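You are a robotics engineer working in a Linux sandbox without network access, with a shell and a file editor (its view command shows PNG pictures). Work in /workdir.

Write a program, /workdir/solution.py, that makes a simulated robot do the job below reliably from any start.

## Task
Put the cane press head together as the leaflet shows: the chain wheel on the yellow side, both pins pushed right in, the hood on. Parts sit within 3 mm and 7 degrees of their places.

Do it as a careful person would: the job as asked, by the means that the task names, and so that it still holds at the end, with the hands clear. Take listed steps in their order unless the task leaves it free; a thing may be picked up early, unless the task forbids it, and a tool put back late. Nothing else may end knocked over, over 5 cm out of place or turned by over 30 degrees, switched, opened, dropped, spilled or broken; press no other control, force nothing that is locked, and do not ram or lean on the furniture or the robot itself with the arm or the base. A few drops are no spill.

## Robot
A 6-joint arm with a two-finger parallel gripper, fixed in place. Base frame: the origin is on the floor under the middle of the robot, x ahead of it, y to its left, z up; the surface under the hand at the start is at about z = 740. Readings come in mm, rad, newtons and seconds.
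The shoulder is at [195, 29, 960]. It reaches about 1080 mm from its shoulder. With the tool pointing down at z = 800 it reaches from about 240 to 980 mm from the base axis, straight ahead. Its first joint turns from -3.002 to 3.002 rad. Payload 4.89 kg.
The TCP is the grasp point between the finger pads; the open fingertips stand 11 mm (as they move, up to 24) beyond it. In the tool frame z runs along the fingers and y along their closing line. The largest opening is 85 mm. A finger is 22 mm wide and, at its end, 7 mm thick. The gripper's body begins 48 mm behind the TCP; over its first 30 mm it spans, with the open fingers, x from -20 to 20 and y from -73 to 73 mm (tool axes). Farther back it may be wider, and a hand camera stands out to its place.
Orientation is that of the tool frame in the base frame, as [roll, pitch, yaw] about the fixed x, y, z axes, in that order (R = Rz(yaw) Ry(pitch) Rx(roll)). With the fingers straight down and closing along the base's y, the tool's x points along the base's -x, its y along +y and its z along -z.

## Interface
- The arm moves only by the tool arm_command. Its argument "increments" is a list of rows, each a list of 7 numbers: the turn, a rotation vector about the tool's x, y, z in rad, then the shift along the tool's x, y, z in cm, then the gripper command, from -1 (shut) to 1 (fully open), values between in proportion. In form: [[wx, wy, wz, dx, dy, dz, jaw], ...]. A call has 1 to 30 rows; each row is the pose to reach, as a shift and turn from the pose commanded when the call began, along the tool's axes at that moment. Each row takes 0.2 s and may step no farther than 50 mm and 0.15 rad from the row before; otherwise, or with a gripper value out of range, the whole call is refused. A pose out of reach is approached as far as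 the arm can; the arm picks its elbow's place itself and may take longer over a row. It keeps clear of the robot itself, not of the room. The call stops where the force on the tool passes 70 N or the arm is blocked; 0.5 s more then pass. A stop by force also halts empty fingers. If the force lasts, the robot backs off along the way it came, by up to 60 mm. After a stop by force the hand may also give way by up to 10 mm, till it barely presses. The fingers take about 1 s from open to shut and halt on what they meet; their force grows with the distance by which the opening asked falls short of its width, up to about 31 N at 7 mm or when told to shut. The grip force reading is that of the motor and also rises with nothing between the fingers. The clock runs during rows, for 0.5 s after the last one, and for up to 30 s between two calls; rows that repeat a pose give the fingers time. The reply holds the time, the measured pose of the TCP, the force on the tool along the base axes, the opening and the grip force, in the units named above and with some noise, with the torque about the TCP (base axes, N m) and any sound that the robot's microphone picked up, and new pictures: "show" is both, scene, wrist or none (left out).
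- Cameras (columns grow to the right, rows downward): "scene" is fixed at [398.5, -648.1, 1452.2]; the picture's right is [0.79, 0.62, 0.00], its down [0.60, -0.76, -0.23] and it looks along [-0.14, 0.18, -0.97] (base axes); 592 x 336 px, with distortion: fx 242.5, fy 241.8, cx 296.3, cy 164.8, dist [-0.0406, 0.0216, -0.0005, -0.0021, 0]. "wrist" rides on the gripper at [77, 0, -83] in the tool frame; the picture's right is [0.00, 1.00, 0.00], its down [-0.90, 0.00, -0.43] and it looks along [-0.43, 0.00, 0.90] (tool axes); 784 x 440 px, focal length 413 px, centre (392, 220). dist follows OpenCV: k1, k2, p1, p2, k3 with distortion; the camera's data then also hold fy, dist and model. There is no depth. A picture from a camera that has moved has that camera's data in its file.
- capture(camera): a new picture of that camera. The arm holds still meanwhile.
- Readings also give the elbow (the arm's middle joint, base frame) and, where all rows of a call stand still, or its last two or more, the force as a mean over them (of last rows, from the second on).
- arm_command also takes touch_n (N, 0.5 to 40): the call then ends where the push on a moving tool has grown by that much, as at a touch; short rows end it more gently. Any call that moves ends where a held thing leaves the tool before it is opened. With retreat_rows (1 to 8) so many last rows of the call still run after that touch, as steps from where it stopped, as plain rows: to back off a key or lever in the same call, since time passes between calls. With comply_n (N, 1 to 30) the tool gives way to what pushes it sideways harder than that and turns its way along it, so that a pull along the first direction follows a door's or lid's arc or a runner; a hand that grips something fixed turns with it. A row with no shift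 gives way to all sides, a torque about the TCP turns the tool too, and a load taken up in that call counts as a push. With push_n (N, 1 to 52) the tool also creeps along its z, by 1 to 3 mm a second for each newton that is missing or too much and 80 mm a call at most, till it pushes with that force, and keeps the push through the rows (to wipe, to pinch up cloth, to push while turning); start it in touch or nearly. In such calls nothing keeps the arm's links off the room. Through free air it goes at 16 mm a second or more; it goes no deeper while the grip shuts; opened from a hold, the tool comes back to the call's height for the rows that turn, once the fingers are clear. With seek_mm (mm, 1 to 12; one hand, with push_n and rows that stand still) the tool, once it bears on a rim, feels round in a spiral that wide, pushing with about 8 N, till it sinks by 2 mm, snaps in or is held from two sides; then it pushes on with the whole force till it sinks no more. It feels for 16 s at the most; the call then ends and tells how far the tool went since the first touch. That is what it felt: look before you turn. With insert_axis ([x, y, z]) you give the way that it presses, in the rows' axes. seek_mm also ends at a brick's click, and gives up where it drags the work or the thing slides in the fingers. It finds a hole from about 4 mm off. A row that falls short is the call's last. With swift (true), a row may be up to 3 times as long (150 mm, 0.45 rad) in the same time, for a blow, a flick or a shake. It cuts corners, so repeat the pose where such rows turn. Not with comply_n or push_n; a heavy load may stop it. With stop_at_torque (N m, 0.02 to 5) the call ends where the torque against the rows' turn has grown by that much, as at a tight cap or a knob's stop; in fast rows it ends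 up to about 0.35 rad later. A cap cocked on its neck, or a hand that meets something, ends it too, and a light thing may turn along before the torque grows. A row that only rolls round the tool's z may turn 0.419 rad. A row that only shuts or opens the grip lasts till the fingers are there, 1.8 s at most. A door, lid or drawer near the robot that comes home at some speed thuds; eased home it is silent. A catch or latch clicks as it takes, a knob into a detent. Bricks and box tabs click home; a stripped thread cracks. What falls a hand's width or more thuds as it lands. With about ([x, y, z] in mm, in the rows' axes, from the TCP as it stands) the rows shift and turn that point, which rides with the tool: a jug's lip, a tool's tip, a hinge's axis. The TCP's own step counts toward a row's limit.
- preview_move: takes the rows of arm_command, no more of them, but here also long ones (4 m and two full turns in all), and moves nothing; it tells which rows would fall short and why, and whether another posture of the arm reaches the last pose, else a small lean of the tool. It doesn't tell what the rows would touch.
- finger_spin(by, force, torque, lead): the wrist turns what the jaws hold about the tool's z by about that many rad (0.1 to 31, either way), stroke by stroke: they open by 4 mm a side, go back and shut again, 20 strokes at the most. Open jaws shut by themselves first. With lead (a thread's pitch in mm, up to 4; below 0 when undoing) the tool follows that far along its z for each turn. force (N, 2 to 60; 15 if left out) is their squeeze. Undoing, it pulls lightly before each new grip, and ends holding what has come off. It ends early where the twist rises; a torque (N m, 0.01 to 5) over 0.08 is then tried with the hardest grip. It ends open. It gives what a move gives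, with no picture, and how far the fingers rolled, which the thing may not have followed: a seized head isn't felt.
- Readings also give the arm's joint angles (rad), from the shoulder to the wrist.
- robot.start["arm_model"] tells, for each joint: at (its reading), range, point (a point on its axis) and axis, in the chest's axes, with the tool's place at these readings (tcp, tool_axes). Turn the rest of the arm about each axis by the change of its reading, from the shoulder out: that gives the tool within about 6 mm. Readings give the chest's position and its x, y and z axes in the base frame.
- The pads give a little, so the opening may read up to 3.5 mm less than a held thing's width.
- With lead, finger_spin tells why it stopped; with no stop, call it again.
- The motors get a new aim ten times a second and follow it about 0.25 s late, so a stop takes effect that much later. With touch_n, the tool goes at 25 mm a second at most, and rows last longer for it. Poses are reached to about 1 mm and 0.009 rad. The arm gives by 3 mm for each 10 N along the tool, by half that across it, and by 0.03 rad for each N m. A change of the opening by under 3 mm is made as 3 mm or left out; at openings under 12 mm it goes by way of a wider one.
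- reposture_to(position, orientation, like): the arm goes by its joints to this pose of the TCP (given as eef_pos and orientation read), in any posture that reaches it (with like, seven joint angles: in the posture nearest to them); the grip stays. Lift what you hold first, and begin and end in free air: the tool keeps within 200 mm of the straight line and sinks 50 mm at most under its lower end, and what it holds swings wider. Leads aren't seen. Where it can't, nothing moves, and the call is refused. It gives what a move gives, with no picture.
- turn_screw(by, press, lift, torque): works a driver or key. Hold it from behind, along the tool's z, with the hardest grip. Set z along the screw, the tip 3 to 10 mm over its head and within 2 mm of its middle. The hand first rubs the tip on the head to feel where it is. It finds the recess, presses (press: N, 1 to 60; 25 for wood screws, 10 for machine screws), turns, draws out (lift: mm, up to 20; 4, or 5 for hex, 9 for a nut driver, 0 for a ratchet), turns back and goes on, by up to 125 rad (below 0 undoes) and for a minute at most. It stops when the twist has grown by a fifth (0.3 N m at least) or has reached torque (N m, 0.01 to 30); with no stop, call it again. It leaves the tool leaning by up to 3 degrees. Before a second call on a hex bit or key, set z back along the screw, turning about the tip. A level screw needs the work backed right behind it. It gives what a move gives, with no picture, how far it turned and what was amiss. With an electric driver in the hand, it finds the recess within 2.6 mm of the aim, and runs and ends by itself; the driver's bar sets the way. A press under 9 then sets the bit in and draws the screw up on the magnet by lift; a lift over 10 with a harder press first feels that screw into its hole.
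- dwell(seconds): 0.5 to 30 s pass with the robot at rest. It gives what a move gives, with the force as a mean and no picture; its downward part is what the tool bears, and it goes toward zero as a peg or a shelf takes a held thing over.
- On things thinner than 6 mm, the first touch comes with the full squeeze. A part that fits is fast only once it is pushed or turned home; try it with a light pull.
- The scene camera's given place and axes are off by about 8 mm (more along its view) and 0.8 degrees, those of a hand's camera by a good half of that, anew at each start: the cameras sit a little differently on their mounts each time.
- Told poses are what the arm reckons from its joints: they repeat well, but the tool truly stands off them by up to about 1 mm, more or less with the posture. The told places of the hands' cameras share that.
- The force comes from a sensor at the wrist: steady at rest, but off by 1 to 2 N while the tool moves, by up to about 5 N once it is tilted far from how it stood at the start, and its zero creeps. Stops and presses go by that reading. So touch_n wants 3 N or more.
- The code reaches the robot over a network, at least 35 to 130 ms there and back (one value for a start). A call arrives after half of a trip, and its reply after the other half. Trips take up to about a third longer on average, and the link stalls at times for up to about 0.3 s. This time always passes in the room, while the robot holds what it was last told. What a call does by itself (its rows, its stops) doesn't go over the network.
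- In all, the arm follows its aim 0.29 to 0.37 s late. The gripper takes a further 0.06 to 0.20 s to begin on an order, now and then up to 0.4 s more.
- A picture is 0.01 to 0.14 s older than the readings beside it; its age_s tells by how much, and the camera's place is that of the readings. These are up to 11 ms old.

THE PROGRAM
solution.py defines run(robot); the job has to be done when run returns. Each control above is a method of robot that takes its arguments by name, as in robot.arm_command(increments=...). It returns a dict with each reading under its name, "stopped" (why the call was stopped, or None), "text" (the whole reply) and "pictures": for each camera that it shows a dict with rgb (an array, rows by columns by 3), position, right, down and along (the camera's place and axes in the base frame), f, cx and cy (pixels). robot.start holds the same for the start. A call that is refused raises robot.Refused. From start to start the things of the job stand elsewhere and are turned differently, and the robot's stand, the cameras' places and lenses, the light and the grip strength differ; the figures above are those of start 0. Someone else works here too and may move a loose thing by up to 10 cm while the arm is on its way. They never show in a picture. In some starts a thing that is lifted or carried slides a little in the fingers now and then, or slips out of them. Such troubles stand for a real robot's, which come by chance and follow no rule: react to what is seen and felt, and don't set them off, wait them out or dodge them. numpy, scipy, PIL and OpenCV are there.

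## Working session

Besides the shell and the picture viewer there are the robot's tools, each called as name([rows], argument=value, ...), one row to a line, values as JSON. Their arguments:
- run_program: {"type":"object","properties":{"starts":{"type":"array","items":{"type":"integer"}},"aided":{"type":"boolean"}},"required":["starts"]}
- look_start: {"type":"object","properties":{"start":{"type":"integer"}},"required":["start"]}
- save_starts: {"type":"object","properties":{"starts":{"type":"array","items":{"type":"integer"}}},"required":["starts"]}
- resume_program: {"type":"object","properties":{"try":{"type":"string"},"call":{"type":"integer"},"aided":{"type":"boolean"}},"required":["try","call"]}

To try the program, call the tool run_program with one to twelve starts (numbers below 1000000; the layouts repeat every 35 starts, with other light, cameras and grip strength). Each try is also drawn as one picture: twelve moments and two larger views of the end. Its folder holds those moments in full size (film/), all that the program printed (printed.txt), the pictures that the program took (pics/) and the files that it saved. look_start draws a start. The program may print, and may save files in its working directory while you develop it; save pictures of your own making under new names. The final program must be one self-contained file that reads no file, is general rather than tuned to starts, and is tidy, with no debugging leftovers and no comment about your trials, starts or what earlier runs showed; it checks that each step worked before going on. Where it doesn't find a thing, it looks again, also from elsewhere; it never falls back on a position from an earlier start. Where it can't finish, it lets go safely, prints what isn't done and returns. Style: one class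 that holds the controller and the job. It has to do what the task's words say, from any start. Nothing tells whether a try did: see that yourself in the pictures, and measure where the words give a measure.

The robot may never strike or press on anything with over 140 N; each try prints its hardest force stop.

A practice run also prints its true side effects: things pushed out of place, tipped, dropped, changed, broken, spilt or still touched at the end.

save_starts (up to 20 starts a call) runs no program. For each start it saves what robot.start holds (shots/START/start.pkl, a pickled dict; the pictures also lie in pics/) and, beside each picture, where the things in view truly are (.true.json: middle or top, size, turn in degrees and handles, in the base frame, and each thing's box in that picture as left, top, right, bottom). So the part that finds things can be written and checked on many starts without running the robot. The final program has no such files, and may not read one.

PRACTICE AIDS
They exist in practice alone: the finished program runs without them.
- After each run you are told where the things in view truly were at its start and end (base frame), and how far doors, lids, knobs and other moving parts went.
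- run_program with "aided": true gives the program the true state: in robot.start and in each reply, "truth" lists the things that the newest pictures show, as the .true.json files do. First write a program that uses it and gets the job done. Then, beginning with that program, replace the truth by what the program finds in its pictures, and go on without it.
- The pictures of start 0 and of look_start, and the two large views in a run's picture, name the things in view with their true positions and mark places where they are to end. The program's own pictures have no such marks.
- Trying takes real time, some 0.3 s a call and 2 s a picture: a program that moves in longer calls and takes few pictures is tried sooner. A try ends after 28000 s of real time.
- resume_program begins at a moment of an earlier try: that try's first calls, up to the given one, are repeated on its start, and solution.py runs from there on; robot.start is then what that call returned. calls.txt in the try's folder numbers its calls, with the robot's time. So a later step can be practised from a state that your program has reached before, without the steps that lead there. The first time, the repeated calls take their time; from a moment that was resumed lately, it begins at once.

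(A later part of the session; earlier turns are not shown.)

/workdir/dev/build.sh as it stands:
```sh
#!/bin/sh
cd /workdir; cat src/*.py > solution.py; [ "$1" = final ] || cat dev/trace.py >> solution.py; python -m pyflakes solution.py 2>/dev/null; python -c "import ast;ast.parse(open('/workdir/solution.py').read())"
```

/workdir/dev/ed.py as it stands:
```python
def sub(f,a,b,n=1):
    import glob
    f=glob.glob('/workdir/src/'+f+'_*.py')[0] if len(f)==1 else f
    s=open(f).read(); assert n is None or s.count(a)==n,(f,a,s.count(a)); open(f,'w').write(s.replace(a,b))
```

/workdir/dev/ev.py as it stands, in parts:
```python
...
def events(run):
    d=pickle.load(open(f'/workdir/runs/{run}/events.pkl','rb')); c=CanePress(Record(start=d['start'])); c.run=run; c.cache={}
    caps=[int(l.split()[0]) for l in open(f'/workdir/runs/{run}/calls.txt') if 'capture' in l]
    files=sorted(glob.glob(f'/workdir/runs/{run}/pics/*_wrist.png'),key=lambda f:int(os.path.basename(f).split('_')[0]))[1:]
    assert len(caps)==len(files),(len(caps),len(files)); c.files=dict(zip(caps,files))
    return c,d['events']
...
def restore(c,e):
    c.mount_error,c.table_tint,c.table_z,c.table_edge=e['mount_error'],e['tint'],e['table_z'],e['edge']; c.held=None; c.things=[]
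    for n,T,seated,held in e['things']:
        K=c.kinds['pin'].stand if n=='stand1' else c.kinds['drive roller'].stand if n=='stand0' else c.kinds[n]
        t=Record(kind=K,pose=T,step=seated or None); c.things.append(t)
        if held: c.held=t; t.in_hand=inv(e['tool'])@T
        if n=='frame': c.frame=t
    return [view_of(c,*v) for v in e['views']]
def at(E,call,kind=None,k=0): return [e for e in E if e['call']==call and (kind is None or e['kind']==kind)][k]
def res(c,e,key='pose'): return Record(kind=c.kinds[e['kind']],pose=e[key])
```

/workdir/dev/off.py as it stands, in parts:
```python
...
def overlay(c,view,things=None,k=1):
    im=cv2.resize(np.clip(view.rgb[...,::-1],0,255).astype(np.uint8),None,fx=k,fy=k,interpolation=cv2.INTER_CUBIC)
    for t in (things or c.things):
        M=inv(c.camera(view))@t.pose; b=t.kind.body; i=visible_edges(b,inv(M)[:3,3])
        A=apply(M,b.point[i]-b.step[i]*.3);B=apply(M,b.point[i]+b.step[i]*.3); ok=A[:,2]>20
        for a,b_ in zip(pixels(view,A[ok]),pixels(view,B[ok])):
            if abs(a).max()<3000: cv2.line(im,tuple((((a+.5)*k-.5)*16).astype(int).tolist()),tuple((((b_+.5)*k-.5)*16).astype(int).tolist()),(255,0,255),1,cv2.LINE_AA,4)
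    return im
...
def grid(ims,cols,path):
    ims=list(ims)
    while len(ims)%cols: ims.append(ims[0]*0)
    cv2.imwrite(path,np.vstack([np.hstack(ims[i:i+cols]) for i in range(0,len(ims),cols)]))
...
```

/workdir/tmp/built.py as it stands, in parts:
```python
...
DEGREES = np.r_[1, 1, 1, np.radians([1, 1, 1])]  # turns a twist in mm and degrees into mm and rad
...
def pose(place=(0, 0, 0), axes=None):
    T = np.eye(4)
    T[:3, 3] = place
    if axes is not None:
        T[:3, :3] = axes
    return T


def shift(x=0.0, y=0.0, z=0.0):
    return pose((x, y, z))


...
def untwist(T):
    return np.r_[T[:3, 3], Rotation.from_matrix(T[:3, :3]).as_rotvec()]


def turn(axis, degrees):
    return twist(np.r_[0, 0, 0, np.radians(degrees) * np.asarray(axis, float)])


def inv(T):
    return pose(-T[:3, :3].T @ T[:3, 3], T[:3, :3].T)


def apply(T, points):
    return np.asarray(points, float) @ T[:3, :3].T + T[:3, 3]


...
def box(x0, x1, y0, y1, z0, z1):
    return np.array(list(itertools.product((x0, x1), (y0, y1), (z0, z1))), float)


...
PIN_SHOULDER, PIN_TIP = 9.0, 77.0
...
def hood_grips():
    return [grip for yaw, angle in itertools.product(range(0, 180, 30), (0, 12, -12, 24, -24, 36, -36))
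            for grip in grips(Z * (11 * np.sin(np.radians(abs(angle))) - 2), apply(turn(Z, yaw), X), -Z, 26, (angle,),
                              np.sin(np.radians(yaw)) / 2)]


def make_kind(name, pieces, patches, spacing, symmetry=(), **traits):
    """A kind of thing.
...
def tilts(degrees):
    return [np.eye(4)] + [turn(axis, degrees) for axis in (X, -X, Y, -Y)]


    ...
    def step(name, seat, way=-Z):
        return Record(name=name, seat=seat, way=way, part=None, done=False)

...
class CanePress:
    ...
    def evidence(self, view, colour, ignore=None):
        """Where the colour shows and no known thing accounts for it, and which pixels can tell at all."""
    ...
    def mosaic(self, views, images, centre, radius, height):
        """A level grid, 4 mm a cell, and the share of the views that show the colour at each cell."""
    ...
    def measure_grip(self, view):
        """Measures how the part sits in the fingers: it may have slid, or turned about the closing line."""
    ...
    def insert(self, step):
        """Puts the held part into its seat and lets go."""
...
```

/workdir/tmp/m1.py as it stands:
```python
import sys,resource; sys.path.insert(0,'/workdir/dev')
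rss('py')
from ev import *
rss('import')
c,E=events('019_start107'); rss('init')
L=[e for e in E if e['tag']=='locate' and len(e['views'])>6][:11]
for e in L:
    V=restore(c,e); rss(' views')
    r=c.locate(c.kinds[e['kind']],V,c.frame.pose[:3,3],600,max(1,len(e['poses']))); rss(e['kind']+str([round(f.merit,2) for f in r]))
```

```bash
cd /workdir; export OMP_NUM_THREADS=1 OPENBLAS_NUM_THREADS=1; for f in runs/01[3-9]*/trace.txt; do grep -A4 "measure_grip" $f | grep -A3 "fit hood" | grep -E "shake|in hand" | awk -v r=$(basename $(dirname $f)) '{ if ($3=="shake") printf "%s %s ", (n++?"":r), $6; else {printf " | %s\n", $0; n=0} }' | sed 's/  */ /g' | cut -c1-150; done; cat > tmp/q2.py <<'E'
import sys; sys.path.insert(0,'/workdir/dev')
from ev import *
ims=[]
for run,call in (('019_start109',347),('019_start114',333)):
    c,E=events(run); e=at(E,call,'hood'); V=restore(c,e)
    ims+=[cv2.resize(V[0].rgb[...,::-1].astype(np.uint8),None,fx=1.15,fy=1.15),cv2.resize(overlay(c,V[0],[res(c,e)],k=2),None,fx=.575,fy=.575,interpolation=cv2.INTER_AREA)]
grid(ims,2,'tmp/o.png')
E
python3 tmp/q2.py
```

```text
 | 268 614s in hand [-0.4 -0.1 -0.3 0.1 -0.2 0.0] by origin [-0.4 -0.1 -0.3] err[1 1 -0] tilt0
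 | 280 618s in hand [0.3 0.7 -1.1 0.1 0.8 0.2] by origin [0.6 0.7 -1.1] err[1 -0 -1] tilt1
 | 309 687s in hand [-0.5 -0.4 0.7 0.0 0.3 0.1] by origin [-0.4 -0.5 0.7] err[0 2 -1] tilt0
 | 315 689s in hand [0.1 0.9 -0.5 -0.2 1.0 -0.0] by origin [0.5 1.0 -0.5] err[-1 2 -1] tilt1
 | 444 951s in hand [-0.5 0.9 -1.1 0.1 -0.8 0.0] by origin [-0.8 0.8 -1.1] err[1 -1 -0] tilt1
014_start14 0.76 | 353 760s in hand [0.1 0.3 1.6 0.4 -1.2 -0.1] by origin [-0.3 0.1 1.6] err[-0 1 -1] tilt1
014_start15 0.67 0.67 | 341 741s in hand [1.5 0.2 -0.0 -0.2 -0.3 -0.3] by origin [1.4 0.3 -0.0] err[-1 -0 -1] tilt1
015_start16 0.65 0.65 | 444 934s in hand [-1.8 -1.0 0.4 0.0 5.6 0.1] by origin [0.4 -1.0 0.3] err[1 1 -1] tilt1
015_start17 0.67 0.67 | 266 586s in hand [0.5 -0.1 -1.2 -0.1 0.2 0.2] by origin [0.5 -0.1 -1.2] err[1 2 1] tilt1
015_start18 0.70 | 380 838s in hand [-2.3 -0.0 -0.1 0.1 1.2 0.0] by origin [-1.8 -0.1 -0.1] err[0 2 -0] tilt1
015_start20 0.72 0.70 | 307 674s in hand [0.4 -0.1 -0.9 -0.1 1.2 0.1] by origin [0.9 -0.0 -0.9] err[-1 -2 0] tilt1
015_start21 0.71 | 335 723s in hand [-0.0 0.6 -0.7 0.0 0.2 -0.2] by origin [0.1 0.6 -0.7] err[-1 1 -0] tilt0
015_start22 0.70 0.67 | 266 588s in hand [-1.7 -1.2 -0.4 -0.2 1.5 0.5] by origin [-1.2 -1.1 -0.4] err[1 0 -1] tilt1
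015_start23 0.67 0.67 | 301 690s in hand [-0.0 0.6 -0.6 -0.1 -0.7 0.0] by origin [-0.3 0.6 -0.6] err[-0 0 0] tilt1
015_start24 0.63 0.64 | 312 708s in hand [0.8 -0.7 0.4 0.1 -0.7 -0.1] by origin [0.5 -0.7 0.4] err[0 1 -1] tilt1
015_start25 0.68 0.67 | 279 622s in hand [0.2 -0.6 0.5 0.3 -0.2 -0.1] by origin [0.1 -0.7 0.5] err[1 1 -1] tilt1
016_start0 0.66 0.66 | 266 590s in hand [-0.9 -0.1 0.4 -0.2 1.8 0.1] by origin [-0.1 -0.0 0.4] err[0 2 -1] tilt1
016_start19 0.72 0.72 | 335 765s in hand [0.1 -1.1 -0.0 -0.0 -0.1 -0.2] by origin [0.0 -1.1 -0.0] err[0 1 -1] tilt0
016_start26 0.72 0.72 | 267 572s in hand [-1.0 -0.2 1.3 0.1 1.8 -0.3] by origin [-0.3 -0.2 1.3] err[1 2 -2] tilt0
016_start27 0.70 0.70 | 308 654s in hand [-0.3 -0.9 -0.7 -0.0 -0.1 -0.2] by origin [-0.4 -0.9 -0.7] err[1 1 -1] tilt1
016_start28 0.67 0.67 | 294 648s in hand [1.4 -1.2 -0.6 -0.0 -0.8 0.3] by origin [1.1 -1.2 -0.6] err[1 1 -0] tilt2
016_start29 0.60 0.62 | 337 717s in hand [-1.1 -1.0 0.1 0.1 1.4 -0.2] by origin [-0.5 -1.0 0.1] err[1 1 1] tilt1
016_start30 0.71 | 407 907s in hand [0.3 -0.5 0.7 0.1 -0.0 0.1] by origin [0.3 -0.6 0.7] err[1 1 -0] tilt1
016_start31 0.69 0.68 | 303 628s in hand [-0.7 0.8 0.2 0.3 0.6 -0.1] by origin [-0.5 0.7 0.2] err[-1 2 -0] tilt1
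016_start32 0.71 0.72 | 266 575s in hand [-0.1 -0.0 -1.2 0.0 0.2 0.0] by origin [-0.1 -0.0 -1.2] err[0 1 0] tilt1
016_start33 0.69 0.67 | 344 739s in hand [1.0 -0.8 -0.2 0.2 -1.4 -0.2] by origin [0.5 -0.9 -0.2] err[1 2 -1] tilt4
016_start34 0.66 0.66 | 322 698s in hand [-0.8 -0.9 1.8 0.4 0.2 -0.2] by origin [-0.7 -1.1 1.8] err[2 2 -2] tilt1
016_start4 0.62 0.61 | 385 798s in hand [0.0 -0.5 1.0 0.3 0.1 -0.2] by origin [0.1 -0.6 1.0] err[1 -0 -2] tilt1
017_start9 0.71 | 492 1027s in hand [-0.2 0.3 -0.4 -0.0 0.3 -0.1] by origin [-0.1 0.3 -0.4] err[-1 2 -1] tilt1
019_start105 0.69 0.70 | 265 656s in hand [-1.2 0.8 0.3 -0.1 -0.1 0.0] by origin [-1.3 0.8 0.3] err[-0 1 -0] tilt1
019_start106 0.70 0.71 | 280 662s in hand [0.3 -1.4 -0.0 -0.2 0.0 0.4] by origin [0.3 -1.3 -0.0] err[0 0 -0] tilt0
019_start107 0.65 0.67 | 266 602s in hand [0.7 0.6 1.5 0.5 -0.7 0.1] by origin [0.4 0.4 1.5] err[-1 0 -1] tilt1
019_start109 0.45 0.37 | 347 819s in hand [1.0 -0.3 -1.7 -0.1 0.5 0.2] by origin [1.2 -0.3 -1.7] err[-0 1 2] tilt0
019_start109 0.39 0.35 0.72 0.71 | 392 904s in hand [0.1 0.1 0.9 0.4 -0.2 0.2] by origin [0.0 -0.1 0.9] err[0 2 -1] tilt1
019_start112 0.75 | 367 955s in hand [0.1 1.3 0.2 -0.3 -0.2 0.1] by origin [0.0 1.4 0.2] err[1 -0 -1] tilt0
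019_start113 0.68 0.68 | 266 613s in hand [0.9 0.6 0.1 0.0 -1.6 -0.1] by origin [0.2 0.6 0.1] err[-1 0 -1] tilt2
019_start114 0.42 0.38 0.69 0.71 | 408 976s in hand [0.7 0.7 -1.2 0.0 0.9 -0.3] by origin [1.0 0.7 -1.2] err[-0 1 -0] tilt0
```

View /workdir/tmp/o.png

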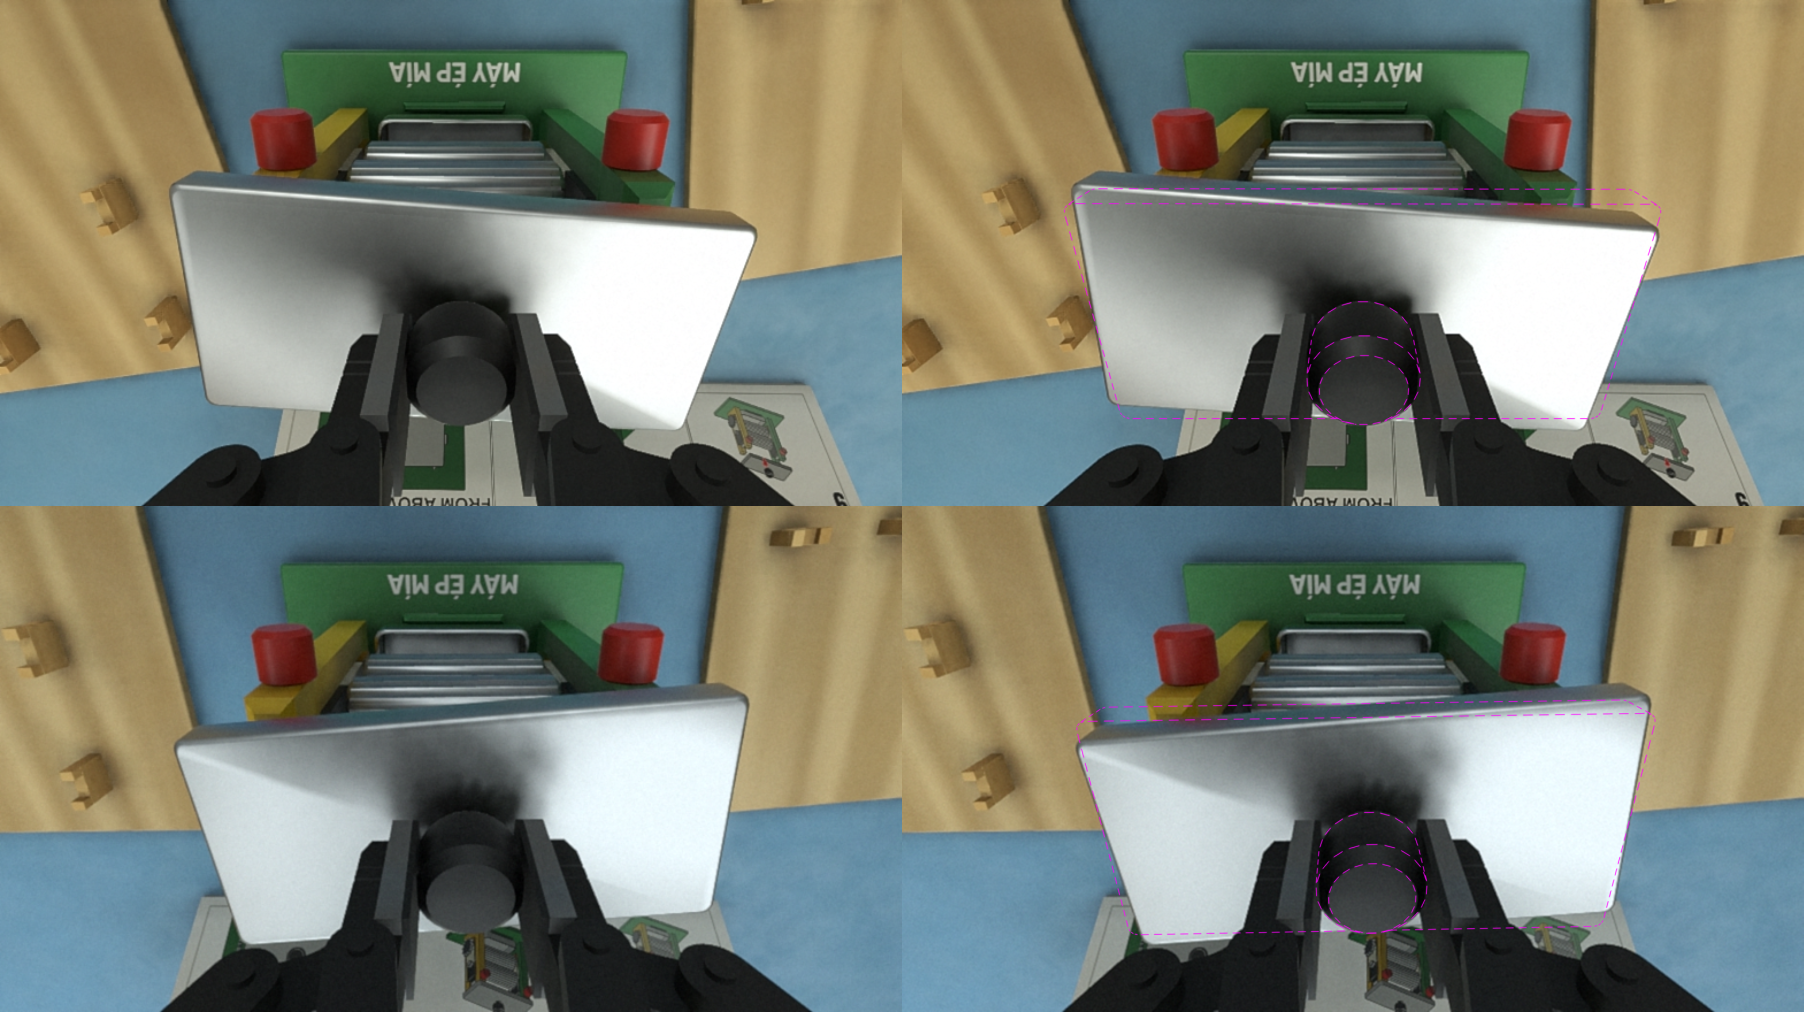

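```bash
cd /workdir; export OMP_NUM_THREADS=1 OPENBLAS_NUM_THREADS=1; PYTHONPATH=dev python3 - <<'E'
from ed import sub
# leaner views
sub('c','''    """How well each pixel matches each colour, from -1 to 1. The table serves as the colour reference."""
    log = np.log(cv2.GaussianBlur(rgb, (0, 0), 0.8) + 4)''','''    """How well each pixel matches each colour, from -100 to 100. The table serves as the colour reference."""
    rgb = rgb.astype(np.float32)
    log = np.log(cv2.GaussianBlur(rgb, (0, 0), 0.8) + 4)''')
sub('c','''{colour: cv2.medianBlur(mask.astype(np.float32), 5) for colour''','''{colour: cv2.medianBlur(np.rint(100 * mask, dtype=np.float32), 5).astype(np.int8) for colour''')
sub('e','''rgb = np.asarray(picture["rgb"], np.float32)''','''rgb = np.array(picture["rgb"], np.uint8)''')
sub('e','''cv2.GaussianBlur(rgb, (0, 0), 0.7)''','''cv2.GaussianBlur(rgb.astype(np.float32), (0, 0), 0.7)''')
sub('e','''view.masks[colour].copy(), inv''','''view.masks[colour] / np.float32(100), inv''')
sub('g','''view.masks["green"]''','''view.masks["green"] / np.float32(100)''')
# hood swivel
sub('b','''snug: how near its
    seat it should come to lie.''','''snug: how near its
    seat it should come to lie; swivel: how far it may turn between the fingers, being held by a round knob.''')
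sub('b','''offsets=[0 * Z], spins=False, slide=0, stand=None, deck=0, foil={}, snug=2.3)''','''offsets=[0 * Z], spins=False, slide=0, stand=None, deck=0,
                  foil={}, snug=2.3, swivel=0)''')
sub('b','''tilts=tilts(10), grips=hood_grips())''','''tilts=tilts(10), grips=hood_grips(), swivel=4)''')
sub('h','''        leeway = 1, 0.7, 0.7, 0.3, 1.5, 0.3
''','''        leeway = 1, 0.7, 0.7, 0.3, 1.5, max(0.3, thing.kind.swivel)
''')
sub('h','''(2.5, 1.5, 2.5, 0, 5, 0), leeway''','''(2.5, 1.5, 2.5, 0, 5, thing.kind.swivel), leeway''')
# side table
sub('b','''def leaflet_steps():''','''def side_table():
    """The space to keep out of where another table adjoins, with the origin at the joint and x away from it."""
    return make_kind("side table", [box(60, 700, -1500, 1500, 0, 300)], [], 100)


def leaflet_steps():''')
sub('e','''    def find_table(self, views):
        cells, share = self.mosaic(views, [self.evidence(v, "table") for v in views], self.frame.pose[:3, 3], 720, self.table_z)
        inside = cv2.morphologyEx((share > 0.6).astype(np.uint8), cv2.MORPH_OPEN, np.ones((5, 5), np.uint8))
        self.table_edge = cv2.convexHull(cells[inside > 0][:, :2].astype(np.float32))[:, 0]
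''','''    def area(self, views, colour):
        """The places at the table's height round the frame that show a colour."""
        cells, share = self.mosaic(views, [self.evidence(v, colour) for v in views], self.frame.pose[:3, 3], 760, self.table_z)
        return cells[cv2.morphologyEx((share > 0.6).astype(np.uint8), cv2.MORPH_OPEN, np.ones((5, 5), np.uint8)) > 0]

    def find_table(self, views):
        """Finds the table's outline, and whether another table adjoins one of its ends."""
        self.table_edge = None
        top, wood = self.area(views, "table"), self.area(views, "wood")
        if len(top) < 1000:
            raise RuntimeError("the table doesn't show")
        self.table_edge = cv2.convexHull(top[:, :2].astype(np.float32))[:, 0]
        middle, size, degrees = cv2.minAreaRect(self.table_edge)
        for half_turn in (0, 180):
            end = shift(*middle, self.table_z) @ turn(Z, degrees + 90 * np.argmax(size) + half_turn) @ shift(max(size) / 2)
            if np.sum(apply(inv(end), wood)[:, 0] > 10) > 300:
                self.side_table.pose = end
                self.things.append(self.side_table)
''')
E
grep -n "table_edge = None\|find_table" src/*.py
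```

```text
src/d_arm.py:16:        self.table_edge = None
src/e_vision.py:249:    def find_table(self, views):
src/e_vision.py:251:        self.table_edge = None
src/g_stock.py:134:        self.table_edge = None
src/g_stock.py:135:        self.find_table(views)
```

```bash
cd /workdir; export OMP_NUM_THREADS=1 OPENBLAS_NUM_THREADS=1; PYTHONPATH=dev python3 - <<'E'
from ed import sub
sub('b','''def side_table():
    """The space to keep out of where another table adjoins, with the origin at the joint and x away from it."""
    return make_kind("side table", [box(60, 700, -1500, 1500, 0, 300)], [], 100)


''','')
sub('b','''             make_kind("board",''','''             make_kind("side table", [KEEP_OUT], [], 100),
             make_kind("board",''')
sub('b','''PIN_SHOULDER, PIN_TIP = 9.0, 77.0
''','''PIN_SHOULDER, PIN_TIP = 9.0, 77.0
KEEP_OUT = box(60, 700, -1500, 1500, 0, 300)  # the space over an adjoining table, measured from the joint
''')
sub('e','''        for half_turn in (0, 180):
            end = shift(*middle, self.table_z) @ turn(Z, degrees + 90 * np.argmax(size) + half_turn) @ shift(max(size) / 2)
            if np.sum(apply(inv(end), wood)[:, 0] > 10) > 300:
                self.side_table.pose = end
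                self.things.append(self.side_table)
''','''        for half_turn in (0, 180):
            end = shift(*middle, self.table_z) @ turn(Z, degrees + 90 * np.argmax(size) + half_turn) @ shift(max(size) / 2)
            if np.sum(apply(inv(end), wood)[:, 0] > 10) > 300 and not self.named("side table"):
                self.things.append(Record(kind=self.kinds["side table"], pose=end, step=None))
''')
sub('e','''        return [t for t in self.things if t.kind.name != "board" and t is not ignore]
''','''        return [thing for thing in self.things if thing.kind.name not in ("board", "side table") and thing is not ignore]

    def named(self, *names):
        return [thing for thing in self.things if thing.kind.name in names]
''')
sub('g','''        leaflets = [thing.pose[:3, 3] for thing in self.things if thing.kind.name == "leaflet"]
        self.things = [thing for thing in self.things if thing is self.frame or thing.step or thing.kind.name == "stand"]
        self.table_edge = None
''','''        leaflets = [thing.pose[:3, 3] for thing in self.named("leaflet")]
        self.things = self.named("frame", "stand", "side table") + [thing for thing in self.things if thing.step]
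''')
sub('h','''[thing for thing in self.things if thing.kind.name == step.name and not thing.step]''','''[thing for thing in self.named(step.name) if not thing.step]''')
E
cat > tmp/q3.py <<'E'
import sys; sys.path.insert(0,'/workdir/dev')
from ev import *
np.set_printoptions(precision=1,suppress=True,linewidth=200)
for run in sys.argv[1:]:
    c,E=events(run); out=[]
    for e in [x for x in E if x['tag']=='locate' and x['kind']=='board']:
        V=restore(c,e); c.things=c.named('frame'); c.find_table(V); wood=None
        s=c.named('side table'); F=inv(c.frame.pose)
        ed=c.table_edge; c.table_edge=None; w=c.area(V,'wood'); c.table_edge=ed
        n=[int(np.sum(apply(inv(s[0].pose@M),w)[:,0]>10)) for M in (np.eye(4),shift(-1194)@turn(Z,180))] if s else None
        out.append((untwist(F@s[0].pose)[[0,1,5]]/DEGREES[[0,1,5]] if s else None,n)); c.cache={}
    print(run,*['%s %s'%o for o in out])
    for e in [x for x in E if x['where']=='measure_grip' and x['kind']=='hood']:
        V=restore(c,e); c.measured=lambda: e['tool']; h=c.held; before=h.in_hand
        import io
        old=c.shake; sup=[]
        def sh(*a): r=old(*a); sup.append(round(float(r.support),2)); return r
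        c.shake=sh
        try: c.measure_grip(V[0])
        except RuntimeError as x: print(x)
        del c.shake
        print('    hood',sup,untwist(h.in_hand@inv(before))/DEGREES)
E
python3 tmp/q3.py 019_start109 019_start114 019_start112 016_start30 016_start34 016_start4 015_start16 015_start24 017_start9 2>&1
```

```text
019_start109 [546.6 292.4  10.6] [3576, 0] [544.  291.5  10.6] [2884, 0] [540.5 294.2  10.6] [1135, 0] [543.6 292.3  10.7] [3668, 0]
    hood [0.66, 0.37] [-0.4 -0.6 -0.1  0.1  0.1  4.6]
    hood [0.66, 0.68] [-1.6  0.1  1.7 -0.1  0.5  4.7]
    hood [0.73, 0.74] [ 0.1 -0.4  0.9  0.6 -0.1  0.3]
019_start114 [596.7 177.1   0. ] [1573, 0] [599.4 168.1  -0.4] [3042, 0] None None [596.8 176.9   0. ] [1536, 0]
    hood [0.69, 0.69] [ 0.3  0.1  0.7  0.  -0.5 -4.5]
    hood [0.71] [ 0.5  0.6 -0.4 -0.1  0.6 -0.3]
019_start112 [621.2  91.   -7.1] [2609, 0] [623.8  93.9  -6.9] [2635, 0] None None
    hood [0.75] [ 0.1  1.3  0.2 -0.3 -0.1  0.1]
016_start30 [592.3 189.6   4. ] [3461, 0] [592.2 191.4   4. ] [3854, 0] None None
    hood [0.71] [ 0.3 -0.5  0.7  0.1  0.1  0.1]
016_start34 [630.9  43.6 -13.8] [1326, 0]
    hood [0.69, 0.69] [-0.6 -0.3  1.2  0.5  0.4 -0.2]
016_start4 [544.  290.7  10.6] [3640, 0] [547.  289.9  10.6] [2581, 0] [543.5 293.4  10.6] [1410, 0] [543.8 291.1  10.7] [3646, 0]
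    hood [0.63, 0.61] [ 0.  -0.5  1.   0.3  0.1 -0.2]
015_start16 [506.7 368.6  17.5] [1022, 0] [509.9 367.9  17.5] [1264, 0] None None [507.4 366.9  17.4] [992, 0] [507.3 367.   17.4] [1338, 0]
    hood [0.65, 0.63] [ 0.4 -0.9  0.   0.   1.3  0.1]
015_start24 [618.1   1.4 -13.9] [1236, 0]
    hood [0.63, 0.63] [ 0.7 -0.7  0.5  0.1 -0.6 -0.2]
017_start9 [597.1 180.1  -0.1] [1537, 0] [596.8 176.8  -0. ] [2628, 0] None None [597.  176.2  -0.1] [1566, 0]
    hood [0.71] [-0.2  0.3 -0.4 -0.   0.3 -0.1]
```

```bash
cd /workdir; export OMP_NUM_THREADS=1 OPENBLAS_NUM_THREADS=1; python3 tmp/m1.py | tail -4; dev/build.sh; rm -rf runs/00[1-9]*/pics runs/017*/pics runs/018*/pics; (while sleep 20; do free -m | awk 'NR==2{print strftime("%T"),$3,$7}'; done > tmp/mem.log 2>&1 &)
```

```text
 views 275 MB 275 8.1s
cap bearing[np.float64(0.58), np.float64(0.55)] 275 MB 275 9.9s
 views 275 MB 275 9.9s
bronze bearing[np.float64(0.57), np.float64(0.47)] 275 MB 275 17.5s
```

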